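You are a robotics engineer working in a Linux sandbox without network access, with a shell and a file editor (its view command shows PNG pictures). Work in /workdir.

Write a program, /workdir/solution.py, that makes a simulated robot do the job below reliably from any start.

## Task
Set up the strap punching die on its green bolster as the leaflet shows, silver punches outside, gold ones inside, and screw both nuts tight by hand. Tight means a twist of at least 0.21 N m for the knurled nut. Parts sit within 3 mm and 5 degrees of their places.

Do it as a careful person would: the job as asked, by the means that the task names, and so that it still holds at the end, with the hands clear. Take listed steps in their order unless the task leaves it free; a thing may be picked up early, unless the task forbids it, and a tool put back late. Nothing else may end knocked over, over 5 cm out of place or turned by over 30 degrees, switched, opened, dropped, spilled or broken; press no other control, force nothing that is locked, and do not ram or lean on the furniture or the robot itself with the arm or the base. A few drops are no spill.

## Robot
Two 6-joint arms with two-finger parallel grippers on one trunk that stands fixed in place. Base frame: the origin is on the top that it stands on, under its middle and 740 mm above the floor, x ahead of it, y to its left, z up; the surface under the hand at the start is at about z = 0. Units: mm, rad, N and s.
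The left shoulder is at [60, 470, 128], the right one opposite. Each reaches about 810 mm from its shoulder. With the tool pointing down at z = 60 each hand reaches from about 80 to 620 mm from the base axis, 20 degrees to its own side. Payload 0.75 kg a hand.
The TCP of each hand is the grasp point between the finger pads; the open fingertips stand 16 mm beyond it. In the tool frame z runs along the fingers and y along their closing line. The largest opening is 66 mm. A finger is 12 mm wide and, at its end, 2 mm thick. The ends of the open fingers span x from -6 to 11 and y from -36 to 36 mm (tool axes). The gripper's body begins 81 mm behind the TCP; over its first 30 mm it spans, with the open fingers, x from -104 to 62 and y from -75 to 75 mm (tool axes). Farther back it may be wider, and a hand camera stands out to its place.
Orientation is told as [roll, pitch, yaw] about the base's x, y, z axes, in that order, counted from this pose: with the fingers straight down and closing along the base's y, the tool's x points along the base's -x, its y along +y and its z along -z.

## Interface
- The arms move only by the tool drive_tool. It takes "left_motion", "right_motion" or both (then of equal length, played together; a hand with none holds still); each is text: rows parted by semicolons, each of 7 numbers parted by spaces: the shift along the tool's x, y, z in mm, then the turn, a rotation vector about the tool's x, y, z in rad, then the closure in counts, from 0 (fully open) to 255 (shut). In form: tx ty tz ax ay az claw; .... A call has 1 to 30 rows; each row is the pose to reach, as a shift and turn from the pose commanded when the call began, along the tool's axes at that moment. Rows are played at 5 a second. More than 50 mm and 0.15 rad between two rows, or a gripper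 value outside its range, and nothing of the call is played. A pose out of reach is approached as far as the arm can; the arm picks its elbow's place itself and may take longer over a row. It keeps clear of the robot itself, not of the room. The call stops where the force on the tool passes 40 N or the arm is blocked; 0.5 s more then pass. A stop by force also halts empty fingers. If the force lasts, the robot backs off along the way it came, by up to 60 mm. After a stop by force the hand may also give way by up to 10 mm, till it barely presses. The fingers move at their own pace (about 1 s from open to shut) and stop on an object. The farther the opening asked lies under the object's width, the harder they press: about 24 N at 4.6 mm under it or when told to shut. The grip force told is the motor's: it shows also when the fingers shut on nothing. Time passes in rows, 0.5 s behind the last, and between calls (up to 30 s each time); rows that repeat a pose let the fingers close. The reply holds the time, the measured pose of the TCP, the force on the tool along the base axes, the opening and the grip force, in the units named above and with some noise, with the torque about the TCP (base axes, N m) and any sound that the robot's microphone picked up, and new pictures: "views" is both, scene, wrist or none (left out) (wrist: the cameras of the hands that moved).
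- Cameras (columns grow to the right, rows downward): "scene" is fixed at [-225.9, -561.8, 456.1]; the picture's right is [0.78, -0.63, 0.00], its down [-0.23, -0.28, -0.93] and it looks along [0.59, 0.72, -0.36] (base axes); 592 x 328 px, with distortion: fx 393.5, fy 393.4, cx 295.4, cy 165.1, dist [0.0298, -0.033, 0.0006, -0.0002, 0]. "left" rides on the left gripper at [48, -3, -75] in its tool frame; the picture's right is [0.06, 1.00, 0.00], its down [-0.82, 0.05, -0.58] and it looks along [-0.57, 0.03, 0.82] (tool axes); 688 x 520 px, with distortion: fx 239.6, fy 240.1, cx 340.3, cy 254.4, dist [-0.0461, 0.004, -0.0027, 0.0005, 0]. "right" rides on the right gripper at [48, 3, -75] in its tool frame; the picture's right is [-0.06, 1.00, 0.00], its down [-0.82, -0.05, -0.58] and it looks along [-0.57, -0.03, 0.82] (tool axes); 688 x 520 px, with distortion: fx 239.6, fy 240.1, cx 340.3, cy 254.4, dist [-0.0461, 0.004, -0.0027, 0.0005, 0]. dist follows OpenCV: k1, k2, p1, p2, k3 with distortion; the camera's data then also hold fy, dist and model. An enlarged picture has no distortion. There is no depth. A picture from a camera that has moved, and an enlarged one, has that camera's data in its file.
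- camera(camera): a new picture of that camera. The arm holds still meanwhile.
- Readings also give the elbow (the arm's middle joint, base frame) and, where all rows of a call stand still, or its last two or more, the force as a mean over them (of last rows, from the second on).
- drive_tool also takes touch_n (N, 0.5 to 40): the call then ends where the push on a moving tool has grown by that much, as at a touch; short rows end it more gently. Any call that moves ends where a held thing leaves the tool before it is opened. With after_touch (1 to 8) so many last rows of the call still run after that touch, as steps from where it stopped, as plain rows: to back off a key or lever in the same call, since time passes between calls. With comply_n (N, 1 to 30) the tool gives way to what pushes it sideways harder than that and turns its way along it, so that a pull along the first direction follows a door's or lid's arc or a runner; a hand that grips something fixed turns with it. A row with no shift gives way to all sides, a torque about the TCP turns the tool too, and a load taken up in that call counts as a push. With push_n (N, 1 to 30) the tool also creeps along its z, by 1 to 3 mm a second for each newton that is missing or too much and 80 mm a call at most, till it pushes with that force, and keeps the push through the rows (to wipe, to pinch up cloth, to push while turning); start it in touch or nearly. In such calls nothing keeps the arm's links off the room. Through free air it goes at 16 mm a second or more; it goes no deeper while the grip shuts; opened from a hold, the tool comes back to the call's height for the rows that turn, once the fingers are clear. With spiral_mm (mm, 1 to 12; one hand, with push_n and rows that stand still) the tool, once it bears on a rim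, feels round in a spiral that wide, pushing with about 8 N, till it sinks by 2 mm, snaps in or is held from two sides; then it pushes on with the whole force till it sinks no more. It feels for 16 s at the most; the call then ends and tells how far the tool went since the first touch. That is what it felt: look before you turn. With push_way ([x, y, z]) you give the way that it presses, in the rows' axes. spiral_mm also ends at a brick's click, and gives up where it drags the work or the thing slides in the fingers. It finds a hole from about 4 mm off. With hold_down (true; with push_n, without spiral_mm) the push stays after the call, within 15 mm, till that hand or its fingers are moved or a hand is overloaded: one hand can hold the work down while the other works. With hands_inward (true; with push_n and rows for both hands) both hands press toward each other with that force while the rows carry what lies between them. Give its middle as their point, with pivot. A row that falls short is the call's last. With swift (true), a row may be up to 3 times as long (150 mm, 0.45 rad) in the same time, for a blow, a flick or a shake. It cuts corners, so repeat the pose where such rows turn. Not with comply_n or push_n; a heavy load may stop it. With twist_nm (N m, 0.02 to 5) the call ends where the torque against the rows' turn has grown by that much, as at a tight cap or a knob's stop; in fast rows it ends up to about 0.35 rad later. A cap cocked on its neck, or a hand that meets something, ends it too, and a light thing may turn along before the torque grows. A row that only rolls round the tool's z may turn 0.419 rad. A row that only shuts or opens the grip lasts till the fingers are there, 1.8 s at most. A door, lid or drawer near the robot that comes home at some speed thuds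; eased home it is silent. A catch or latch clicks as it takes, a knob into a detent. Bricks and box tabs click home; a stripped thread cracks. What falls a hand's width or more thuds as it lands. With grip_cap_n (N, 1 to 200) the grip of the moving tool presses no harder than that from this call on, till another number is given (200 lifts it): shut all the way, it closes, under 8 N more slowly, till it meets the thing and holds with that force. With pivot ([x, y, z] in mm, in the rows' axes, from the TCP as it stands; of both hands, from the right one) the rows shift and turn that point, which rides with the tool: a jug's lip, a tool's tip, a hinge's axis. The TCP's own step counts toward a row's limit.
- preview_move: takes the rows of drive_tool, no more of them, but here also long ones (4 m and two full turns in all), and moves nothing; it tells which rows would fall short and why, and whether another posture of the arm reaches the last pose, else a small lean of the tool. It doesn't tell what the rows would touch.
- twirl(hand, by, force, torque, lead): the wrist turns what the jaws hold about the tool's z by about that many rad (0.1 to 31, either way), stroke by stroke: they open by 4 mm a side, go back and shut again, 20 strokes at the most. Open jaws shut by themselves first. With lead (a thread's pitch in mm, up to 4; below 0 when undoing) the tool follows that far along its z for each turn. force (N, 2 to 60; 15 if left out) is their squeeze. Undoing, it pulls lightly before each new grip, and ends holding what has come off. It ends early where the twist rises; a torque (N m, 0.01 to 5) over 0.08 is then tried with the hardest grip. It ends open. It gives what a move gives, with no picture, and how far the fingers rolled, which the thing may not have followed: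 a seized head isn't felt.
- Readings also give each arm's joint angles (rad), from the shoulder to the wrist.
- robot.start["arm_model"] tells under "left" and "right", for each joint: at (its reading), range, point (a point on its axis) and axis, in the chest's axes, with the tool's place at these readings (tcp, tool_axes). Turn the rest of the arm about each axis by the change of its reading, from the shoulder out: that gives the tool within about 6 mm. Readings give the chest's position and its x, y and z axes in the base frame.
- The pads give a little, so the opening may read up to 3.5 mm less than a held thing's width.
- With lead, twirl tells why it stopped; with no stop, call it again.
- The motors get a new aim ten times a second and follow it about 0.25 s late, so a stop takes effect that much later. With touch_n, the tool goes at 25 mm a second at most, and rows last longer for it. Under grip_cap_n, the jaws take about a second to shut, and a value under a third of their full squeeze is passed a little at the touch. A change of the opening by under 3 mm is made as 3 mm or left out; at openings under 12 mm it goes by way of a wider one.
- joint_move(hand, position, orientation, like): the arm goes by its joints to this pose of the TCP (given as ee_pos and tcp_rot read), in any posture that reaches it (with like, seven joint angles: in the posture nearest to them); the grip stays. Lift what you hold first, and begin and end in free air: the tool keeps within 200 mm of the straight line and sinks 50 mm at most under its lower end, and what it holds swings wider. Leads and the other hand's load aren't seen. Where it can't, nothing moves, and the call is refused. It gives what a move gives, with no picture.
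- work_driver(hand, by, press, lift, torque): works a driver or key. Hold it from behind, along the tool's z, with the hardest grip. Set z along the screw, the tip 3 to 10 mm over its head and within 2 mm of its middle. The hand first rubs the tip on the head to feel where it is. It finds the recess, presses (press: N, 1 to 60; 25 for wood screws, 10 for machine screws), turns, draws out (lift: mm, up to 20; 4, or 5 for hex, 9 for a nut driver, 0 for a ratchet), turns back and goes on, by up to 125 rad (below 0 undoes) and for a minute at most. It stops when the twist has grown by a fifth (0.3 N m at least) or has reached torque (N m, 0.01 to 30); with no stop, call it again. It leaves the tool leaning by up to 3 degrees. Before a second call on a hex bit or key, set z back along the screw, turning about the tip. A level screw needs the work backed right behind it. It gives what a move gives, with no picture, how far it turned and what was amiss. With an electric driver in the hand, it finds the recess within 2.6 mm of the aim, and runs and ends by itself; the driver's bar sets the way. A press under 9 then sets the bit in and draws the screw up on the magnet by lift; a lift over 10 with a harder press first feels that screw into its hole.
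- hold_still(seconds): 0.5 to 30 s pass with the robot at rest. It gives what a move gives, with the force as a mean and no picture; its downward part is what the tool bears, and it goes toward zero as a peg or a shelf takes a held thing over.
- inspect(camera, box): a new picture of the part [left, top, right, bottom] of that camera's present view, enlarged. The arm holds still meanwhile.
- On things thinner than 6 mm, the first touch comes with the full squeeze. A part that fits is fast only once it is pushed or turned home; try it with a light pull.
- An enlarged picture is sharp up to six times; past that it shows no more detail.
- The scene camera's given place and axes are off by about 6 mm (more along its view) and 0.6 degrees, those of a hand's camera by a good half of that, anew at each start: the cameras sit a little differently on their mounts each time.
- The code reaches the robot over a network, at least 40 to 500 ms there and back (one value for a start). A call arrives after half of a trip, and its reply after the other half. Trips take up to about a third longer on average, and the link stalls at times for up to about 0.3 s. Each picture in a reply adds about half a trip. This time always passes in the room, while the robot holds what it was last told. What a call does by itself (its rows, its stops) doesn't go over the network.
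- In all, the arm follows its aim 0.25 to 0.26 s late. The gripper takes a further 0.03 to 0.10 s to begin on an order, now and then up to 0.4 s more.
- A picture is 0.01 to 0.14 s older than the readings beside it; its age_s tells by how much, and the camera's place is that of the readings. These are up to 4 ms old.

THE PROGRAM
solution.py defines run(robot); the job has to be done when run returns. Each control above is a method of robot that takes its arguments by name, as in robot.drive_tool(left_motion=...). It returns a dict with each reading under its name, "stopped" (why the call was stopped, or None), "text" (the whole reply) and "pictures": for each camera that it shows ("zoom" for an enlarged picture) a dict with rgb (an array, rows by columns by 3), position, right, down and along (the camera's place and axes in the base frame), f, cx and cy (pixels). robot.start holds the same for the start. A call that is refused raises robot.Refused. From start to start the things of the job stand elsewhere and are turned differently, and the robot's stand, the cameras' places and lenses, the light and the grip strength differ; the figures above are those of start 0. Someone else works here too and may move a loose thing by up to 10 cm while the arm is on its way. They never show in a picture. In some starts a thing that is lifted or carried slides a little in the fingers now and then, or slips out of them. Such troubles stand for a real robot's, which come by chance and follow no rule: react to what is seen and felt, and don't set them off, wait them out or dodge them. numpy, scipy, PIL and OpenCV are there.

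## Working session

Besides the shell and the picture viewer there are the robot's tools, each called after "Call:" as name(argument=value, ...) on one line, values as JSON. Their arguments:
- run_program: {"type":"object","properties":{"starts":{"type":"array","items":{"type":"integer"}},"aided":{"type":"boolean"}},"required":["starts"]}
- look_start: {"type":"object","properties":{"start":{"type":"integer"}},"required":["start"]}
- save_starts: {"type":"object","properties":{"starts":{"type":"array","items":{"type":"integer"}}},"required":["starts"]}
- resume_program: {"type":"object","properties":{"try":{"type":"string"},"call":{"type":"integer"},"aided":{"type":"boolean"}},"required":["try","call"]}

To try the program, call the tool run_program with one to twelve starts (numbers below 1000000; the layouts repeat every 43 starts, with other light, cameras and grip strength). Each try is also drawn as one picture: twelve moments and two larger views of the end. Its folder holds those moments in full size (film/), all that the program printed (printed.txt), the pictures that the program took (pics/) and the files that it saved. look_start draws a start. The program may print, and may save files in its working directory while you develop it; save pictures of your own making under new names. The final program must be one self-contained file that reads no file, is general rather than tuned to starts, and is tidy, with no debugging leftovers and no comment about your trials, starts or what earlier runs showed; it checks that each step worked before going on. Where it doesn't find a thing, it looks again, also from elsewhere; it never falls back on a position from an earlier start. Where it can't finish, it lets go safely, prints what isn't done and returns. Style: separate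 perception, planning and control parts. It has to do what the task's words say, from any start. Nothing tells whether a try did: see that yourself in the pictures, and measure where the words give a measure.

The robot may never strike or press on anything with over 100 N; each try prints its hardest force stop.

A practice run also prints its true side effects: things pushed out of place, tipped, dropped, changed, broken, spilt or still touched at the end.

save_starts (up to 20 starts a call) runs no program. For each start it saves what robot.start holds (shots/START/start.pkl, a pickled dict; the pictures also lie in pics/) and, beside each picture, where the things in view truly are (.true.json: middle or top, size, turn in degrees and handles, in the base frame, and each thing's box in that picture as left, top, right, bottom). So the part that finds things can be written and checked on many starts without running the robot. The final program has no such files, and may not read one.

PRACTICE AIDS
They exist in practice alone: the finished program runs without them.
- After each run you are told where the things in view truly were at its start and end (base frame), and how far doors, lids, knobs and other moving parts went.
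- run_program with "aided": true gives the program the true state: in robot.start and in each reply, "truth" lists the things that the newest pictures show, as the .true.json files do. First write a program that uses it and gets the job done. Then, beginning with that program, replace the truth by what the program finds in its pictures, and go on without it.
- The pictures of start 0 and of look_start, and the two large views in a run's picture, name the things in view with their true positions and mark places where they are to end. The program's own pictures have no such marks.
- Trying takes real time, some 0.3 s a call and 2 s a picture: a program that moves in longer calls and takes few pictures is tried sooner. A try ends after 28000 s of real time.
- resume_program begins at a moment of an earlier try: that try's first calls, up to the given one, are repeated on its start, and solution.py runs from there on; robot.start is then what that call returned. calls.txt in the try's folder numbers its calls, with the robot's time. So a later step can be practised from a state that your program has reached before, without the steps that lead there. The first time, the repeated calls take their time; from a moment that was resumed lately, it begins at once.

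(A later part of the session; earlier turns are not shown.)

```bash
cd /workdir; cat src/f_planning.py
```

```text
# ======================================================================================
# Planning
# ======================================================================================

MAX_REACH, HALF_WIDTH = 598.0, 610.0
FULL_OPENING = 66.0
HOVER = 9.0
LEANS = np.radians([0, 12, -12, 24, -24, 36, -36, 46, -46])
TURNING_LEANS = np.radians([36, 45, 54, 90, 126, 135, 144])
SPINS = np.radians(np.arange(-180, 180, 15))


@functools.lru_cache(maxsize=None)
def gripper_points(opening):
    """Points on the gripper's hull in the tool's frame."""
    levels, back, front, thickness = (-70, -44, -20, 4, 16), (-29, -29, -17, -6, -1.5), (29, 29, 17, 12, 9), (30, 30, 19, 8, 2)
    points = []
    for z in (16, 12, 8, 4, -1, -7, -13, -20, -28, -36, -44, -56):
        x_range = np.interp(z, levels, back), np.interp(z, levels, front)
        for side in SIDES:
            y_range = side * opening / 2, side * (opening / 2 + np.interp(z, levels, thickness))
            points.append(face_points(x_range, y_range, z, 5 if z > -20 else 8))
    for x_range, y_range, z in (((-32, 24), (-75, 75), -70), ((38, 64), (-14, 14), -70), ((20, 64), (-25, 25), -88),
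                                ((-115, -30), (-26, 26), -96), ((-45, 45), (-45, 45), -130),
                                ((-45, 45), (-45, 45), -200)):
        points.append(face_points(x_range, y_range, z, 8))
    return np.vstack(points)


class HeightMap:
    """How high things stand over the table, also widened by several margins."""

    CELL, ORIGIN, SHAPE = 2.0, np.array([-160.0, -700.0]), (470, 700)
    MARGINS = (0, 2, 5, 10, 18)

    def __init__(self, background, things):
        self.heights = background.copy()
        for thing in things:
            points = thing_points(thing, 1.4)
            np.maximum.at(self.heights, self.cells(points), points[:, 2])
        self.widened = [self.widen(self.heights, margin) for margin in self.MARGINS]

    @classmethod
    def widen(cls, values, margin):
        size = 2 * int(np.ceil(margin / cls.CELL)) + 1
        return cv2.dilate(values, cv2.getStructuringElement(cv2.MORPH_ELLIPSE, (size, size)))

    @classmethod
    def grid(cls):
        end = cls.ORIGIN + cls.CELL * np.array(cls.SHAPE)
        return table_grid((cls.ORIGIN[0], end[0]), (cls.ORIGIN[1], end[1]), 0, cls.CELL)

    @classmethod
    def cells(cls, points):
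        index = np.rint((points[..., :2] - cls.ORIGIN) / cls.CELL).astype(int)
        return np.clip(index[..., 0], 0, cls.SHAPE[0] - 1), np.clip(index[..., 1], 0, cls.SHAPE[1] - 1)

    @classmethod
    def room_round(cls, heights):
        """Each cell's distance from the nearest one that is not bare."""
        return cv2.distanceTransform((heights < 1).astype(np.uint8), cv2.DIST_L2, 5) * cls.CELL

    def clearance(self, points):
        """The widest margin that the points keep, or -1 where they touch something."""
        cells, kept = self.cells(points), -1
        for margin, heights in zip(self.MARGINS, self.widened):
            if np.any(points[:, 2] < heights[cells]):
                break
            kept = margin
        return kept

    def lets_pass(self, points):
        """Whether the points are above all loose things and keep as wide a berth of the rest as height can give."""
        return points[:, 2].min() > 50 and self.clearance(points) >= self.clearance(points + 250 * EZ)

    def top_under(self, thing):
        return float(self.heights[self.cells(thing_points(thing, 4.0))].max())

    def gripper_clearance(self, tool, opening):
        hull = gripper_points(round(opening))
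        points = apply(tool, hull)
        points[:, 2] -= np.interp(hull[:, 2], (-60, 0), (6, 0.5))
        return self.clearance(points)


def fixture_heights(views, shoulders):
    """Heights of the robot itself and of the leaflets, which rise like roofs from their front edges."""
    grid = HeightMap.grid()
    paper = ((colour_plan(views, "white", grid)[0] > 0.45) & (grid[..., 0] > 420)).astype(np.uint8)
    paper = cv2.morphologyEx(paper, cv2.MORPH_CLOSE, np.ones((25, 25)))
    paper = cv2.dilate(cv2.morphologyEx(paper, cv2.MORPH_OPEN, np.ones((25, 85))), np.ones((3, 15)))
    behind_edge = np.cumsum(np.cumsum(paper, 0) > 0, 0) * HeightMap.CELL
    heights = np.minimum(2.4 * behind_edge, 280)
    for centre, radius, height in (*((shoulder[:2], 100, 25) for shoulder in shoulders),
                                   *((shoulder[:2], 75, 200) for shoulder in shoulders), ((0, 0), 48, 600)):
        heights[norm(grid[..., :2] - centre, axis=-1) < radius] = height
    return heights.astype(np.float32)


def clutter_heights(views, things, halo):
    """A cautious height for whatever is neither bare table nor one of the things with the shadow round it."""
    grid = HeightMap.grid()
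    table, seen = colour_plan(views, "table", grid)
    taken = (table < 0.45) | (seen == 0)
    for thing in things:
        heights = HeightMap(np.zeros(HeightMap.SHAPE, np.float32), [thing]).heights
        taken &= HeightMap.room_round(heights) > halo + 0.45 * heights.max()
    return 40 * cv2.morphologyEx(taken.astype(np.float32), cv2.MORPH_OPEN, np.ones((7, 7)))


@dataclass
class Station:
    """A pose of a thing where a hand takes or leaves it, and how far straight up from there it has to come."""
    pose: np.ndarray
    rise: float = 35.0
    drop: float = 0.0
    seat: "Seat" = None


@dataclass(eq=False)
class Seat:
    """Where a part belongs in the frame of a base, and the height at which it begins to go in or on."""
    kind: Kind
    base: Thing
    x: float
    y: float
    z: float
    entry: float
    slack: float
    drop: float = 0.0
    part: Thing = None

    def frame(self, base_pose=None):
        return (self.base.pose if base_pose is None else base_pose) @ flat(self.x, self.y, 0, self.z)

    @property
    def travel(self):
        return self.entry - self.z

    @property
    def station(self):
        return Station(self.frame(), self.travel + HOVER, self.drop, self)

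    def poses_on_the_way(self):
        return [shifted(self.frame(), EZ * z) for z in np.arange(0, self.travel + 3.5, 3.5)]

    def depth(self, offset):
        """How far all of a part with this pose in the seat's frame is past the entry; None if askew or beside it."""
        if tilt_of(offset) < 0.11 and norm(offset[:2, 3]) < 3.5:
            reach = 0 if self.kind.is_round else 0.85 * self.kind.body.half_y
            return self.travel - offset[2, 3] - reach * abs(offset[2, 1])

    def is_home(self, offset):
        proud = apply(offset, self.kind.body.outline(0)[0])[:, 2].max()
        return proud < 3 and norm(offset[:2, 3]) < 3 and tilt_of(offset) < 0.09


def die_steps(bolster):
    """The leaflet's steps in their order."""
    def on_pillars(kind, z, slack, drop=0.0):
        return [Seat(kind, bolster, 0, side * PILLAR_Y, z, STUD_TOP, slack, drop) for side in SIDES]

    def in_plate(kind, y, slack):
        return [Seat(kind, bolster, 0, side * y, 30, 50, slack) for side in SIDES]

    return [[Seat(PAD, bolster, 0, 0, POCKET_FLOOR, BOLSTER_TOP, 0.6)],
            [Seat(PEG, bolster, x, y, 8, BOLSTER_TOP, 0.7) for x, y in PEG_HOLES],
            on_pillars(BUSH, BOLSTER_TOP, 1.6, 14),
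            [Seat(PLATE, bolster, 0, 0, PLATE_HEIGHT, STUD_TOP, 1.4)],
            in_plate(GOLD_PUNCH, INNER_Y, 0.9),
            in_plate(SILVER_PUNCH, OUTER_Y, 0.7),
            on_pillars(SPRING, 50, 1.6),
            [Seat(BAR, bolster, 0, 0, 90, STUD_TOP, 1.4)],
            on_pillars(NUT, 100, 0.7, 7)]


def empty_holes(kind, stands, heights):
    """The seats that the stand offers to a peg or punch."""
    holes = [Seat(kind, stand, x, y, depth_in_stand(kind), STAND_TOP, 0.8) for stand in stands for x, y in STAND_HOLES]
    return [hole for hole in holes if kind.has_shank and heights.top_under(Thing(kind, hole.frame())) < STAND_TOP + 2]


@dataclass
class Stance:
    """How a hand stands to a thing at a station; the hold is the thing's pose in the tool's frame."""
    hand: str
    tool: np.ndarray
    hold: np.ndarray
    opening: float
    drop: float
    cost: float


@dataclass
class Leg:
    """One carry or drag of a thing by one hand."""
    cost: float = np.inf
    take: Stance = None
    leave: Stance = None
    end: Station = None
    dragged: bool = False


def grip_width(kind, hold):
    by_shank = kind.has_shank and apply(inv(hold), PADS)[2] < kind.body.bottom - 6
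    return 2 * kind.solids[int(by_shank)].half_x


def squared_up(kind, hold):
    """The hold once the closing pads have centred a thing and turned it parallel to them."""
    axis = hold[:3, 2 if kind.is_round else 0]
    swing = turn(np.cross(axis, unit(axis * ((1, 0, 1) if kind.is_round else EY))))
    hold = pose(swing, PADS) @ pose(position=-PADS) @ hold
    return shifted(hold, -EY * hold[1, 3])


def hold_on(kind, lean=0.0, along=0.0, tips=None):
    """The hold that has the pads on a thing's body, the fingertips a little above the body's lower end."""
    rotation = tool_rotation(np.pi / 2, lean)
    pad = PADS * (0, 1, 1) if kind is NUT else PADS
    lowest = min((rotation @ (corner - pad))[2] for corner in (FINGER_NEAR, FINGER_FAR))
    tips = kind.body.bottom + (tips or {PAD: 7.0, SPRING: 20.0, BAR: 2.5, NUT: 1.5}.get(kind, 3.0))
    return inv(pose(rotation, np.array([0, along, tips - lowest]) - rotation @ pad))


def carrying_holds(kind, leans=LEANS):
    """Holds by a thing's middle, each with its cost."""
    return [(7 * lean ** 2 + 2 * abs(lean) + 0.5 * (lean < 0), hold_on(kind, lean)) for lean in leans]


def turning_holds(kind):
    """Holds across a round thing by which it is shifted on its side, laid down or stood up."""
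    def hold(lean, point, room):
        rotation = tool_rotation(np.pi / 2, lean)
        return inv(pose(rotation, point - rotation @ (PADS + EZ * np.clip(15.5 - 1.4 * room, 0, 7))))

    room = min(kind.body.radius, (kind.body.top - kind.body.bottom) / 2)
    holds = [(0.0, hold(side * lean, kind.middle, room)) for lean in TURNING_LEANS for side in SIDES]
    if kind in PUNCHES:
        holds += [(2.0, hold(side * np.pi / 2, EZ * z, 8)) for z in (28, 18) for side in SIDES]
    if kind is PEG:
        holds += [(3.0, hold(side * lean, EZ * 6, 8)) for lean in np.radians([90, 115]) for side in SIDES]
    return holds


def dragging_holds(kind):
    """Holds anywhere along a long thing, also by its upper edge alone."""
    return [(abs(along) / 50 + tips / 4, hold_on(kind, 0, along, tips)) for along in (0, 30, -30, 55, -55, 85, -85)
            for tips in (3, kind.body.top - 4.5) if abs(along) < kind.body.half_y - 8]


def best_apart(spots, distance, count):
    """The poses of the worthiest spots that keep a distance from each other."""
    chosen = []
    for _, frame in sorted(spots, key=lambda spot: -spot[0]):
        if len(chosen) < count and all(norm(frame[:3, 3] - other[:3, 3]) > distance for other in chosen):
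            chosen.append(frame)
    return chosen


class Planner:
    """Chooses hands, grasps and paths."""

    CLEARANCE_COST = {18: 0.0, 10: 0.4, 5: 1.5, 2: 5.0, 0: 14.0}
    RELAY_COST = 4.0
    SURVEY = ((230, 390, 250, -0.2), (400, 370, 250, 0.2), (350, 150, 250, 0.45), (370, 130, 250, 0),
              (220, 130, 250, -0.05), (160, 170, 240, -0.4))
    SURVEY_VARIANTS = ((0, (0, 0, 0)), (-0.6, (-20, -45, -35)), (0.55, (-15, 50, -30)))

    def __init__(self, kinematics):
        self.kinematics = kinematics

    def strain(self, hand, tool):
        """0 for an easy pose, more toward the arm's limits, infinite beyond them or beyond the workplace's sides."""
        arm = self.kinematics[hand]
        wrist = arm.wrist(tool)
        if not 190 < norm(wrist) < MAX_REACH or norm(wrist[:2]) < 110:
            return np.inf
        waist, rise, _, forearm, pitch, roll = arm.inverse(tool)
        if (abs(waist) > 2.4 or rise < 0.22 or abs(forearm) > 1.5 or not 0.4 < pitch < arm.pitch_limit - 0.1
                or abs(roll) > arm.roll_limit - 0.2):
            return np.inf
        elbow_y = arm.shoulder[1] + arm.upper * np.cos(rise) * np.sin(waist)
        if max(abs(elbow_y) + 45, np.abs(gripper_points(FULL_OPENING) @ tool[1, :3] + tool[1, 3]).max()) > HALF_WIDTH:
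            return np.inf
        return 1.5 * ramp(norm(wrist), 565, MAX_REACH) + 0.15 * abs(roll) + 2 * ramp(abs(roll), 2.4, 3.0)

    def stance(self, hand, kind, station, hold, heights, taking, spins=None):
        """The best spin and opening for a hand with a given hold at a station, or None.

        As a last resort, a finger's sloping back may brush along a neighbour on its way down.
        """
        best, width = None, grip_width(kind, hold)
        for spin in spins or (SPINS if kind.is_round and not is_on_side(station.pose) else (0, np.pi)):
            tool = station.pose @ flat(0, 0, spin) @ inv(hold)
            if tool[2, 2] > -0.5:
                continue
            low = shifted(tool, EZ * station.drop)
            cost = max(self.strain(hand, low), self.strain(hand, shifted(tool, EZ * station.rise)))
            for slack, penalty in ((20, 0.0), (13, 0.6), (8, 2.5), (1, 18.0)) if taking else ((11, 0.0), (7, 1.5)):
                if cost + penalty >= (best.cost if best else np.inf):
                    break
                clearance = heights.gripper_clearance(low, width + slack)
                if clearance >= 0:
                    total = cost + penalty + self.CLEARANCE_COST[clearance]
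                    if best is None or total < best.cost:
                        best = Stance(hand, tool, hold, width + max(slack, 7), station.drop, total)
        return best

    def transfer(self, kind, source, target, heights, holds, spins=None):
        """The cheapest way for one hand to bring a thing from one station to another."""
        best = Leg()
        for (cost, hold), hand in itertools.product(holds, HANDS):
            leave = cost < best.cost and self.stance(hand, kind, target, hold, heights, False, spins)
            take = leave and cost + leave.cost < best.cost and self.stance(hand, kind, source, hold, heights, True, spins)
            if take and cost + take.cost + leave.cost < best.cost:
                best = Leg(cost + take.cost + leave.cost, take, leave, target)
        return best

    def free_spots(self, kind, heights, count=5):
        """Roomy places on the table that both arms reach."""
        room = HeightMap.room_round(heights.heights)
        plan = surface_points(kind.body, 10.0)
        spots = []
        for x, y, yaw in itertools.product(range(110, 480, 15), range(-135, 136, 15),
                                           [0] if kind.is_round else np.radians([0, 45, 90, 135])):
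            frame = flat(x, y, yaw)
            space = room[HeightMap.cells(apply(frame, plan))].min()
            farthest = max(norm(arm.shoulder[:2] - (x, y)) for arm in self.kinematics.values())
            if space > 8:
                spots.append((min(space, 45) - 0.6 * max(farthest - 520, 0) - 0.3 * max(170 - x, 0), frame))
        return best_apart(spots, 35, count)

    def turning_spots(self, heights):
        """For each arm the widest clearings within its easy reach."""
        room, frames = HeightMap.room_round(heights.heights), []
        for arm in self.kinematics.values():
            points = table_grid((90, 450), (-480, 480), 0, 15).reshape(-1, 3)
            reach = norm(points[:, :2] - arm.shoulder[:2], axis=1)
            worth = np.minimum(room[HeightMap.cells(points)], 90) - 0.4 * np.maximum(np.abs(reach - 370) - 60, 0)
            frames += best_apart([(each, pose(position=point)) for each, point in zip(worth, points) if each > 25], 70, 2)
        return frames

    def upright_stops(self, kind, stands, heights):
        """Where a part can be left upright: in an empty hole of the stand, or on the table."""
        if kind.has_shank:
            return [hole.station for hole in empty_holes(kind, stands, heights)]
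        return [Station(frame) for frame in self.free_spots(kind, heights)]

    def side_stops(self, kind, heights):
        """Where and which way round a part can be left on its side."""
        return [Station(spot @ side) for spot in self.turning_spots(heights) for side in side_poses(kind, np.pi / 4)]

    @staticmethod
    def drag_spots(kind, source, heights):
        """Places near a thing that it can slide to in a straight line."""
        points = surface_points(kind.body, 10.0) + EZ
        for x, y in ((20, 0), (-20, 0), (38, 0), (-38, 0), (0, 45), (0, -45), (20, 45), (-20, 45), (20, -45), (-20, -45)):
            way = [source.pose @ flat(x * share, y * share) for share in (0.25, 0.5, 0.75, 1)]
            if all(heights.clearance(apply(frame, points)) >= 2 for frame in way):
                yield Station(way[-1])

    def first_leg(self, kind, source, targets, heights, last_holds, detours):
        """The first leg of the cheapest way to one of the targets, straight or by one detour (stop, holds, spins)."""
        def last_leg(start):
            return min((self.transfer(kind, start, target, heights, last_holds) for target in targets),
                       key=lambda leg: leg.cost, default=Leg())

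        best = last_leg(source)
        for stop, holds, spins in detours:
            if best.cost > self.RELAY_COST + 2:
                leg = self.transfer(kind, source, stop, heights, holds, spins)
                cost = leg.cost + self.RELAY_COST
                cost += last_leg(stop).cost if cost < best.cost else 0
                if cost < best.cost:
                    best = Leg(cost, leg.take, leg.leave, stop, spins is not None)
        return best

    def route(self, kind, source, seat, stands, heights):
        """The next leg toward a seat: straight there, to a stop, a drag out of a tight corner, or a turn upright."""
        stops = self.upright_stops(kind, stands, heights)
        if not is_upright(source.pose):
            holds = turning_holds(kind)
            stops += [seat.station] if kind.has_shank else [Station(spot) for spot in self.turning_spots(heights)]
            return self.first_leg(kind, source, stops, heights, holds,
                                  [(stop, holds, None) for stop in self.side_stops(kind, heights)])
        detours = [(stop, carrying_holds(kind), None) for stop in stops]
        if not kind.is_round:
            detours += [(stop, dragging_holds(kind), [spin]) for stop in self.drag_spots(kind, source, heights)
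                        for spin in (0, np.pi)]
        return self.first_leg(kind, source, [seat.station], heights, carrying_holds(kind), detours)

    def screwing_stance(self, source, heights):
        """A hand straight above a nut on its stud, or None."""
        return self.transfer(NUT, source, source, heights, carrying_holds(NUT, LEANS[:1])).take

    def places_aside(self, hand, kind, hold, stops, heights):
        """The stops where a hand can leave what it holds, the easiest first."""
        stances = [(self.stance(hand, kind, stop, hold, heights, False), stop) for stop in stops]
        return [stop for stance, stop in sorted((pair for pair in stances if pair[0]), key=lambda pair: pair[0].cost)]

    def survey_poses(self, hand, variant):
        """Poses from which a hand's camera sees its half of the table; each variant looks from other sides."""
        side, tools = SIDES[HANDS.index(hand)], []
        heading, shift = self.SURVEY_VARIANTS[variant % len(self.SURVEY_VARIANTS)]
        for *place, lean in self.SURVEY:
            usual = pose(tool_rotation(0, lean), np.multiply(place, (1, side, 1)))
            other = pose(tool_rotation(heading * side, lean), np.add(place, shift) * (1, side, 1))
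            tools.append(other if np.isfinite(self.strain(hand, other)) else usual)
        return tools

    def nearer_hand(self, point):
        return min(HANDS, key=lambda hand: norm(self.kinematics[hand].shoulder - point))

    def viewpoints(self, hand, frame):
        """Poses from which a hand's camera sees a place from close by and from several sides."""
        arm, tools = self.kinematics[hand], []
        toward = unit((frame[:3, 3] - arm.shoulder) * (1, 1, 0))
        bearing = np.arctan2(toward[1], toward[0])
        for swing, lean, along in ((0, 0.3, 0), (1.6, 0, -50), (-1.6, 0, 40), (0.7, 0.1, 60), (-0.8, 0.2, -40)):
            for back, extra in itertools.product([*range(0, 300, 20), *range(-20, -260, -20)], (0, 0.2, 0.4)):
                rotation = tool_rotation(bearing + swing * (1 - extra * 2), lean + extra)
                sight = rotation @ unit(np.array([-0.18, 0, 1]))
                middle = apply(frame, (0, along, BOLSTER_TOP)) - toward * back * 0.5
                tool = pose(rotation, middle - sight * 235 / -sight[2] - rotation @ (48, 0, -75))
                tool[2, 3] = max(tool[2, 3], 175)
                if np.isfinite(self.strain(hand, tool)) and tool[0, 3] < 420:
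                    tools.append(tool)
                    break
        return tools
```

```bash
cd /workdir; cat src/d_colour.py; cat src/j_job.py
```

```text
# ======================================================================================
# Perception: colours, and finding things on the table
# ======================================================================================

TABLE_X, TABLE_Y = (-20.0, 600.0), (-620.0, 620.0)


def table_grid(x_range, y_range, z, cell):
    xs, ys = np.arange(*x_range, cell), np.arange(*y_range, cell)
    return np.stack(np.meshgrid(xs, ys, [z], indexing="ij"), -1)[:, :, 0]


def table_tint(views):
    """The table's colour as one camera renders it, scaled to a mean of 1."""
    grid = table_grid((60, 480), (-560, 560), 0, 8)
    colours = np.vstack([sample(view.rgb, view.project(grid))[view.shows(grid)] for view in views]) + 1.0
    tints = colours / colours.mean(1, keepdims=True)
    tint = np.median(tints, 0)
    for width in (0.1, 0.05):
        tint = np.median(tints[norm(tints - tint, axis=1) < width], 0)
    return tint


def ramp(values, low, high):
    return np.clip((values - low) / (high - low), 0, 1)


class Colours:
    """For each colour name, how much each pixel of a view has it, from 0 to 1."""

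    def __init__(self, view, tint):
        image = cv2.GaussianBlur(view.rgb.astype(np.float32), (0, 0), 0.7) / tint.astype(np.float32)
        hue, _, value = cv2.split(cv2.cvtColor(image, cv2.COLOR_RGB2HSV))
        vivid = (value - image.min(-1)) / (value + 12)
        light = np.log(image.mean(-1) + 4)
        glare = ramp(view.rgb.max(-1).astype(np.float32), 240, 250) * ramp(vivid, 0.4, 0.3)
        plain = np.maximum(ramp(vivid, 0.2, 0.12), glare)
        lighter = light - self.table_light(view, light, vivid < 0.08)
        sparkle = cv2.GaussianBlur(np.abs(light - cv2.GaussianBlur(light, (0, 0), 3)), (0, 0), 2)

        def hues(low, high):
            return ramp(np.abs(wrap(hue - (low + high) / 2, 360)), (high - low) / 2 + 3, (high - low) / 2 - 3)

        maps = {
            "green": hues(130, 185) * ramp(vivid, 0.1, 0.18),
            "blue": hues(195, 245) * ramp(vivid, 0.2, 0.35),
            "red": hues(-20, 14) * ramp(vivid, 0.25, 0.4),
            "wood": hues(17, 40) * ramp(vivid, 0.2, 0.3),
            "gold": np.maximum(hues(33, 66) * ramp(vivid, 0.25, 0.4), 0.6 * glare),
            "white": plain * ramp(lighter, 0.08, 0.22),
            "black": ramp(vivid, 0.3, 0.2) * ramp(lighter, -0.2, -0.45),
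            "light": ramp(lighter, -1.4, 0.3),
            "steel": plain * ramp(sparkle, 0.025, 0.1),
            "plain": plain,
            "glare": glare,
            "table": ramp(vivid, 0.16, 0.1) * ramp(lighter, -0.6, -0.4) * ramp(lighter, 0.25, 0.15),
        }
        self.maps = {name: np.rint(255 * shares).astype(np.uint8) for name, shares in maps.items()}

    def share(self, colour, pixels):
        return sample(self.maps[colour], pixels) / 255

    @staticmethod
    def table_light(view, light, grey):
        """The bare table's brightness across the picture, bridged over whatever lies on it."""
        small, grey = light[::6, ::6], grey[::6, ::6]
        grid = table_grid((0, 500), (-620, 620), 0, 5)
        columns, rows = np.rint(view.project(grid)[view.shows(grid)] / 6).astype(int).T
        on_table = np.zeros(small.shape, np.uint8)
        on_table[np.minimum(rows, len(small) - 1), np.minimum(columns, small.shape[1] - 1)] = 1
        usable = (cv2.morphologyEx(on_table, cv2.MORPH_CLOSE, np.ones((5, 5))) > 0) & grey & (small > 4)
        level = np.full_like(small, np.median(small[usable]) if usable.any() else 5)
        for width, blur in ((0.25, 16), (0.18, 10), (0.14, 8)):
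            weights = (usable & (np.abs(small - level) < width)).astype(np.float32)
            level = ((cv2.GaussianBlur(small * weights, (0, 0), blur) + 1e-3 * level)
                     / (cv2.GaussianBlur(weights, (0, 0), blur) + 1e-3))
        return cv2.resize(level, light.shape[::-1])


def colour_plan(views, colour, grid):
    """A colour's share at level points, over all views, the steep and near ones counting most; and which are seen."""
    total, weights = np.zeros(grid.shape[:2]), np.zeros(grid.shape[:2])
    for view in views:
        sight = view.camera[:3, 3] - grid
        weight = view.shows(grid) * (sight[..., 2] / norm(sight, axis=-1)) ** 6 / np.sum(sight ** 2, -1)
        total += weight * view.colours.share(colour, view.project(grid))
        weights += weight
    return (total / (weights + 1e-15)).astype(np.float32), (weights > 0).astype(np.float32)


def plan_matches(views, kind, count, x_range=TABLE_X, y_range=TABLE_Y, base=0.0, is_free=None):
    """Level poses at which a patch of the kind's colour and plan shows, the best first, with their scores."""
    body = kind.body
    cell = 1.5 if kind is NUT else 2.0 if kind.is_round else 3.0
    size = np.ceil((np.hypot(body.half_x + abs(body.x), body.half_y) + 20) / cell) * cell
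    height = body.top if kind in (NUT, BOLSTER) else (body.bottom + body.top) / 2
    grid = table_grid(np.add(x_range, (-size, size)), np.add(y_range, (-size, size)), base + height, cell)
    colour, seen = colour_plan(views, kind.colour, grid)
    patch = table_grid((-size, size + cell / 2), (-size, size + cell / 2), 0, cell)

    def share(values, mask):
        mask = mask.astype(np.float32) / mask.sum()
        part = cv2.filter2D(seen, -1, mask)
        return cv2.filter2D(values, -1, mask) / np.maximum(part, 1e-3), part

    scores, yaws = [], [0.0] if kind.is_round else np.radians(np.arange(-90, 90, 4))
    for yaw in yaws:
        local = apply(flat(0, 0, -yaw), patch)
        distance = body.plan_distance(local)
        holes = np.zeros(distance.shape, bool)
        for hole in kind.holes:
            holes |= (hole.plan_distance(local) < -1) & (hole.bottom == 0)
        gap = 3 + 0.2 * (body.top - body.bottom)
        inside, visible = share(colour, (distance < -1) & ~holes)
        score = inside - share(colour, holes if kind is NUT else (distance > gap) & (distance < gap + 8))[0]
        if kind is NUT:
            score = 1.5 * score * share(colour_plan(views, "plain", grid)[0], distance < -1)[0] ** 3
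        scores.append(score * ramp(visible, 0.3, 0.9))
    best, which, matches = np.max(scores, 0), np.argmax(scores, 0), []
    if is_free:
        best *= is_free(grid)
    border = int(size / cell)
    best[:border], best[-border:], best[:, :border], best[:, -border:] = 0, 0, 0, 0
    for _ in range(count):
        index = np.unravel_index(np.argmax(best), best.shape)
        if best[index] < 0.2:
            break
        frame = flat(*grid[index][:2], yaws[which[index]], base)
        matches.append((float(best[index]), frame))
        best[body.plan_distance(apply(inv(frame), grid)) < body.half_x] = 0
    return matches


def best_views(views, thing, count):
    """The views that show most of a thing, the nearest first."""
    points = apply(thing.pose, thing.kind.body.outline(thing.kind.body.top)[0])
    worth = [view.shows(points).mean() ** 3 * view.focal[0] / norm(view.camera[:3, 3] - points.mean(0)) ** 2
             for view in views]
    return [views[i] for i in np.argsort(worth)[::-1][:count] if worth[i] > 0.25 * max(worth) > 0]


def find_things(views, kind, count, known, is_free):
    """Upright things of a kind that show on the table by colour, plan and edges, the surest first."""
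    found = []
    for score, frame in plan_matches(views, kind, count + 5, is_free=is_free):
        thing = Thing(kind, frame)
        if any(overlap(thing, other) for other in known):
            continue
        fits = [fit_thing(view, thing, level_spread(thing, 2.5, 0.035), known) for view in best_views(views, thing, 3)]
        if fits:
            thing.pose = max(fits, key=lambda fit: fit.found).pose
            found.append((np.sqrt(min(score, 0.8) / 0.8) * np.mean([fit.support for fit in fits]), thing))
    found.sort(key=lambda pair: -pair[0])
    trace("found", kind=kind.name, scores=[(round(float(score), 2), *map(int, thing.position[:2])) for score, thing in found[:count + 2]])
    return [thing for score, thing in found[:count] if score > (0.3 if kind is NUT else 0.53)]


def axis_points(thing):
    return apply(thing.pose, np.linspace(0, EZ * thing.kind.body.top, 12))


def overlap(thing, other):
    """Whether another's body holds a thing's middle, or any of the axis of a pin or of a thing on its side."""
    is_pin = thing.kind.has_shank
    local = apply(inv(other.pose), axis_points(thing)[1:-1] if is_pin or is_on_side(thing.pose) else thing.middle)
    in_hole = is_pin & np.any([hole.contains(local, 0.5) for hole in other.kind.holes], 0)
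    return bool(np.any(other.kind.body.contains(local, 2 if is_on_side(thing.pose) else 0.5) & ~in_hole))


def body_colour(views, thing, colour):
    """How much of a colour a thing's body shows, glare left aside."""
    total = weight = 0.0
    for view in views:
        points = apply(thing.pose, surface_points(thing.kind.body, 2.0)[None] * (0.6, 0.6, 1))
        pixels = view.project(points)
        usable = view.shows(points) * (1 - 0.99 * view.colours.share("glare", pixels))
        total += np.sum(usable * view.colours.share(colour, pixels))
        weight += usable.sum()
    return total / (weight + 1e-6)


def colour_match(views, thing):
    """From 0 to 1; bare steel mirrors what is round it and only has to be not gold."""
    if thing.kind in (SILVER_PUNCH, NUT):
        return ramp(body_colour(views, thing, "gold"), 0.6, 0.2)
    return ramp(body_colour(views, thing, "plain" if thing.kind is PAD else thing.kind.colour), 0.2, 0.6)


def least_clarity(kind):
    """How plainly a part's edges have to show for it to count as being there."""
    return {PAD: 0.42, PLATE: 0.5, GOLD_PUNCH: 0.22, SILVER_PUNCH: 0.22}.get(kind, 0.3)


def stand_contents(views, stand, kinds):
    """Deals the wanted pegs and punches to the stand's holes by the colour and shape of the heads that show."""
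    def support(near, thing):
        return sum(fit_thing(view, thing, level_spread(stand, 1.5), [stand]).support for view in near) / max(len(near), 1)

    things, scores = [], []
    for x, y in STAND_HOLES:
        options = {kind: Thing(kind, stand.pose @ flat(x, y, 0, depth_in_stand(kind))) for kind in (PEG, *PUNCHES)}
        near = best_views(views, options[GOLD_PUNCH], 4)
        shapes = {kind: support(near, thing) for kind, thing in options.items()}
        empty = support(near, Thing(EMPTY_HOLE, stand.pose @ flat(x, y)))
        trace("slot", empty=empty, shapes=np.array(list(shapes.values())), gold=colour_match(near, options[GOLD_PUNCH]), at=options[PEG].position)
        if max(shapes.values()) > max(empty - 0.15, 0.4):
            things.append([options[kind] for kind in kinds])
            scores.append([shapes[kind] + colour_match(near, options[kind]) for kind in kinds])
    dealt = linear_sum_assignment(np.reshape(scores, (len(things), len(kinds))), maximize=True)
    return [things[hole][column] for hole, column in zip(*dealt)]


def take_inventory(views, wanted, known, is_free):
    """Finds the stand with what hangs in it, and the wanted parts that stand upright on the table."""
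    found = [Thing(STAND, block.pose) for block in find_things(views, replace(STAND, holes=()), 1, known, is_free)]
    if found:
        found += stand_contents(views, found[0], [kind for kind in wanted if kind.has_shank])
    for kind in (PLATE, PAD, BAR, SPRING, BUSH, NUT):
        if kind in wanted:
            found += find_things(views, kind, wanted.count(kind), known + found, is_free)
    return found


def stray_places(views, kind, known, is_free):
    """Spots on the table or on top of other things where a patch of a part's size and colour shows."""
    if not kind.is_round:
        return [frame for _, frame in plan_matches(views, kind, 4, is_free=is_free)]
    height = tipped(kind, np.pi / 2)[2, 3]
    on_side = Kind(kind.name, "steel" if kind is NUT else kind.colour, (rod(2 * kind.body.radius, height - 5, height + 5),))
    tops = [thing for thing in known if not thing.kind.is_round]

    def over(thing, points):
        return thing.kind.body.plan_distance(apply(inv(thing.pose), points)) < 0

    def on_table(points):
        return is_free(points) & ~np.any([over(top, points) for top in tops], 0)

    matches = []
    for shape in (kind, on_side):
        matches += plan_matches(views, shape, 8, is_free=on_table)
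        for top in tops:
            corners = thing_points(top, 10.0)
            matches += plan_matches(views, shape, 6 if top.kind is STAND else 2, *zip(corners.min(0)[:2], corners.max(0)[:2]),
                                    top.position[2] + top.kind.body.top, functools.partial(over, top))
    places = []
    for _, frame in sorted(matches, key=lambda match: -match[0]):
        if all(norm(frame[:3, 3] - place[:3, 3]) > 6 for place in places):
            places.append(frame)
    return places


def clarity_in(views, thing, others):
    """How plainly a thing's edges show in the views that should show it best."""
    fits = [fit_thing(view, thing, level_spread(thing, 1.2, 0.03, 1), others) for view in best_views(views, thing, 3)]
    return sum(fit.clarity for fit in fits) / max(len(fits), 1)


def best_guess(views, kind, guesses, others):
    """The part in the guessed pose that fits the views best, and how plainly it shows."""
    def fitted(guess):
        thing = Thing(kind, guess)
        spread = level_spread(thing, 3, 0.15) if kind.is_round else level_spread(thing, 4, 0.04, 4, 0.04)
        return [fit_thing(view, thing, spread, others) for view in best_views(views, thing, 1)]

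    fits = sorted((fit for guess in guesses for fit in fitted(guess)), key=lambda fit: -fit.clarity)
    parts = [Thing(kind, fit.pose) for fit in fits]
    parts = [part for part in parts if not any(overlap(part, other) for other in others)][:3 + len(fits) // 10]
    return max(((clarity_in(views, part, others) * (0.4 + 0.6 * colour_match(views, part)), part) for part in parts),
               key=lambda pair: pair[0], default=(0.0, None))


def stray_leads(views, first_views, kind, known, is_free):
    """Places where a part may have come to lie, each as the poses that it may have; what is new there comes first."""
    finds = []
    for place in stray_places(views, kind, known, is_free):
        guesses = [place @ resting for resting in resting_poses(kind)]
        clarity, part = best_guess(views, kind, guesses, known)
        if clarity > 0.18:
            finds.append((clarity - 0.8 * clarity_in(first_views, part, known), part, guesses))
            trace("lead", clarity=float(clarity), new=float(finds[-1][0]), at=part.middle.round(), tilt=np.degrees(tilt_of(part.pose)))
    leads = {}
    for _, part, guesses in sorted(finds, key=lambda find: -find[0]):
        first = next((other for other in leads if norm(other.middle - part.middle) < 30), part)
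        leads.setdefault(first, []).extend([part.pose, *guesses])
    return list(leads.values())


def distinct(finds):
    """Of (clarity, part) pairs, the plainest first, those whose parts are not just a plainer one found again."""
    kept = []
    for clarity, part in sorted(finds, key=lambda find: -find[0]):
        axis = axis_points(part)
        if not any(solid.contains(apply(inv(other.pose), axis), 1).any() for _, other in kept for solid in other.kind.solids):
            kept.append((clarity, part))
    return kept


def poses_like(part):
    """A part's pose, and the other ways that it might rest in the same place."""
    place = flat(*part.middle[:2], yaw_of(part.pose), thing_points(part, 4.0)[:, 2].min())
    return [part.pose] + [place @ resting for resting in resting_poses(part.kind)]
# ======================================================================================
# The job
# ======================================================================================


def trace(*a, **k):
    pass


class Job:
    """Works through the leaflet's steps, looking round anew after each setback."""

    MOST_SETBACKS, MOST_ACTIONS = 8, 26

    def __init__(self, robot):
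        start = robot.start
        kinematics = {hand: Kinematics(start["arm_model"][hand], start["chest position"]) for hand in HANDS}
        calibration = Calibration(kinematics)
        self.scene, self.planner = Scene(), Planner(kinematics)
        self.hands = Hands({hand: Arm(robot, hand, kinematics[hand], calibration) for hand in HANDS}, self.scene)
        self.scout = Scout(self.hands, self.planner, calibration, self.scene)
        self.handler = Handler(self.hands, self.planner, self.scene)

    def next_leg(self, parts, seats):
        """The part, its seat and the leg to begin with, from the cheapest way of dealing parts to seats."""
        scene = self.scene
        legs = {(part, seat): self.planner.route(part.kind, scene.source(part), seat, scene.loose(STAND), scene.heights(part))
                for part in parts for seat in seats}
        pairs = min((list(zip(parts, order)) for order in itertools.permutations(seats)),
                    key=lambda pairs: sum(min(legs[pair].cost, 1e3) for pair in pairs))
        part, seat = min(pairs, key=lambda pair: legs[pair].cost)
        return part, seat, legs[part, seat]

    def screw_on(self, nut, seat):
        stance = self.planner.screwing_stance(self.scene.source(nut), self.scene.heights(nut))
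        trace("plan", kind="screw nut", y=seat.y, cost=stance.cost if stance else 99.0, how=stance and stance.hand)
        if stance is None:
            raise Setback("the knurled nut cannot be reached on its stud")
        self.handler.screw_down(nut, seat, stance)

    def advance(self, seats):
        """Brings a part one leg nearer to one of the open seats."""
        kind = seats[0].kind
        parts = self.scene.loose(kind)
        if not parts:
            raise Setback(f"no {kind.name} was found")
        for part, seat in itertools.product(parts, seats):
            if kind is NUT and (seat.depth(inv(seat.frame()) @ part.pose) or 0) > 2.5:
                return self.screw_on(part, seat)
        part, seat, leg = self.next_leg(parts, seats)
        trace("plan", kind=part.kind.name, y=seat.y, cost=leg.cost, to=leg.end and leg.end.pose[:3, 3], drag=leg.dragged, tilts=leg.end and np.degrees([tilt_of(part.pose), tilt_of(leg.end.pose)]).round(),
              how=leg.take and (leg.take.hand, int(np.degrees(np.arccos(-leg.take.tool[2, 2])))))
        if leg.take is None:
            raise Setback(f"the {kind.name} cannot be reached")
        if leg.dragged:
            return self.handler.drag(part, leg)
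        self.handler.pick_up(part, leg.take)
        self.handler.deliver(leg.end)
        if leg.end.seat is seat and kind is not NUT:
            self.handler.confirm(seat, part)

    def complete(self, step):
        setbacks, troubled = 0, False
        for _ in range(self.MOST_ACTIONS):
            seats = [seat for seat in step if seat.part is None]
            if not seats:
                return
            try:
                if troubled:
                    self.handler.free_hand(setbacks - 1)
                    self.scout.search(seats, setbacks - 1)
                else:
                    self.advance(seats)
                troubled = False
            except Setback as setback:
                print(f"Setback: {setback}")
                trace("setback", what=str(setback))
                setbacks, troubled = setbacks + 1, True
                if setbacks > self.MOST_SETBACKS:
                    break
        if any(seat.part is None for seat in step):
            raise Setback(f"the {step[0].kind.name} could not be fitted")

    def stand_down(self):
        """Lets go of whatever is held and takes the hand clear."""
        for choice in range(6 if self.hands.working else 0):
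            try:
                self.handler.free_hand(choice)
                return self.hands.park(self.hands.working)
            except Setback as setback:
                print(f"Setback: {setback}")

    def assemble(self):
        for step in self.scene.steps:
            self.complete(step)
        self.hands.park(self.hands.working)

    def run(self):
        try:
            self.scout.get_bearings()
            self.assemble()
            print("The die is set up and both nuts are tight.")
        except Setback as setback:
            self.stand_down()
            undone = ", ".join(seat.kind.name for seat in self.scene.seats if seat.part is None)
            print(f"Stopped: {setback}. Not done: {undone or 'taking the hand clear'}.")


def run(robot):
    Job(robot).run()
```

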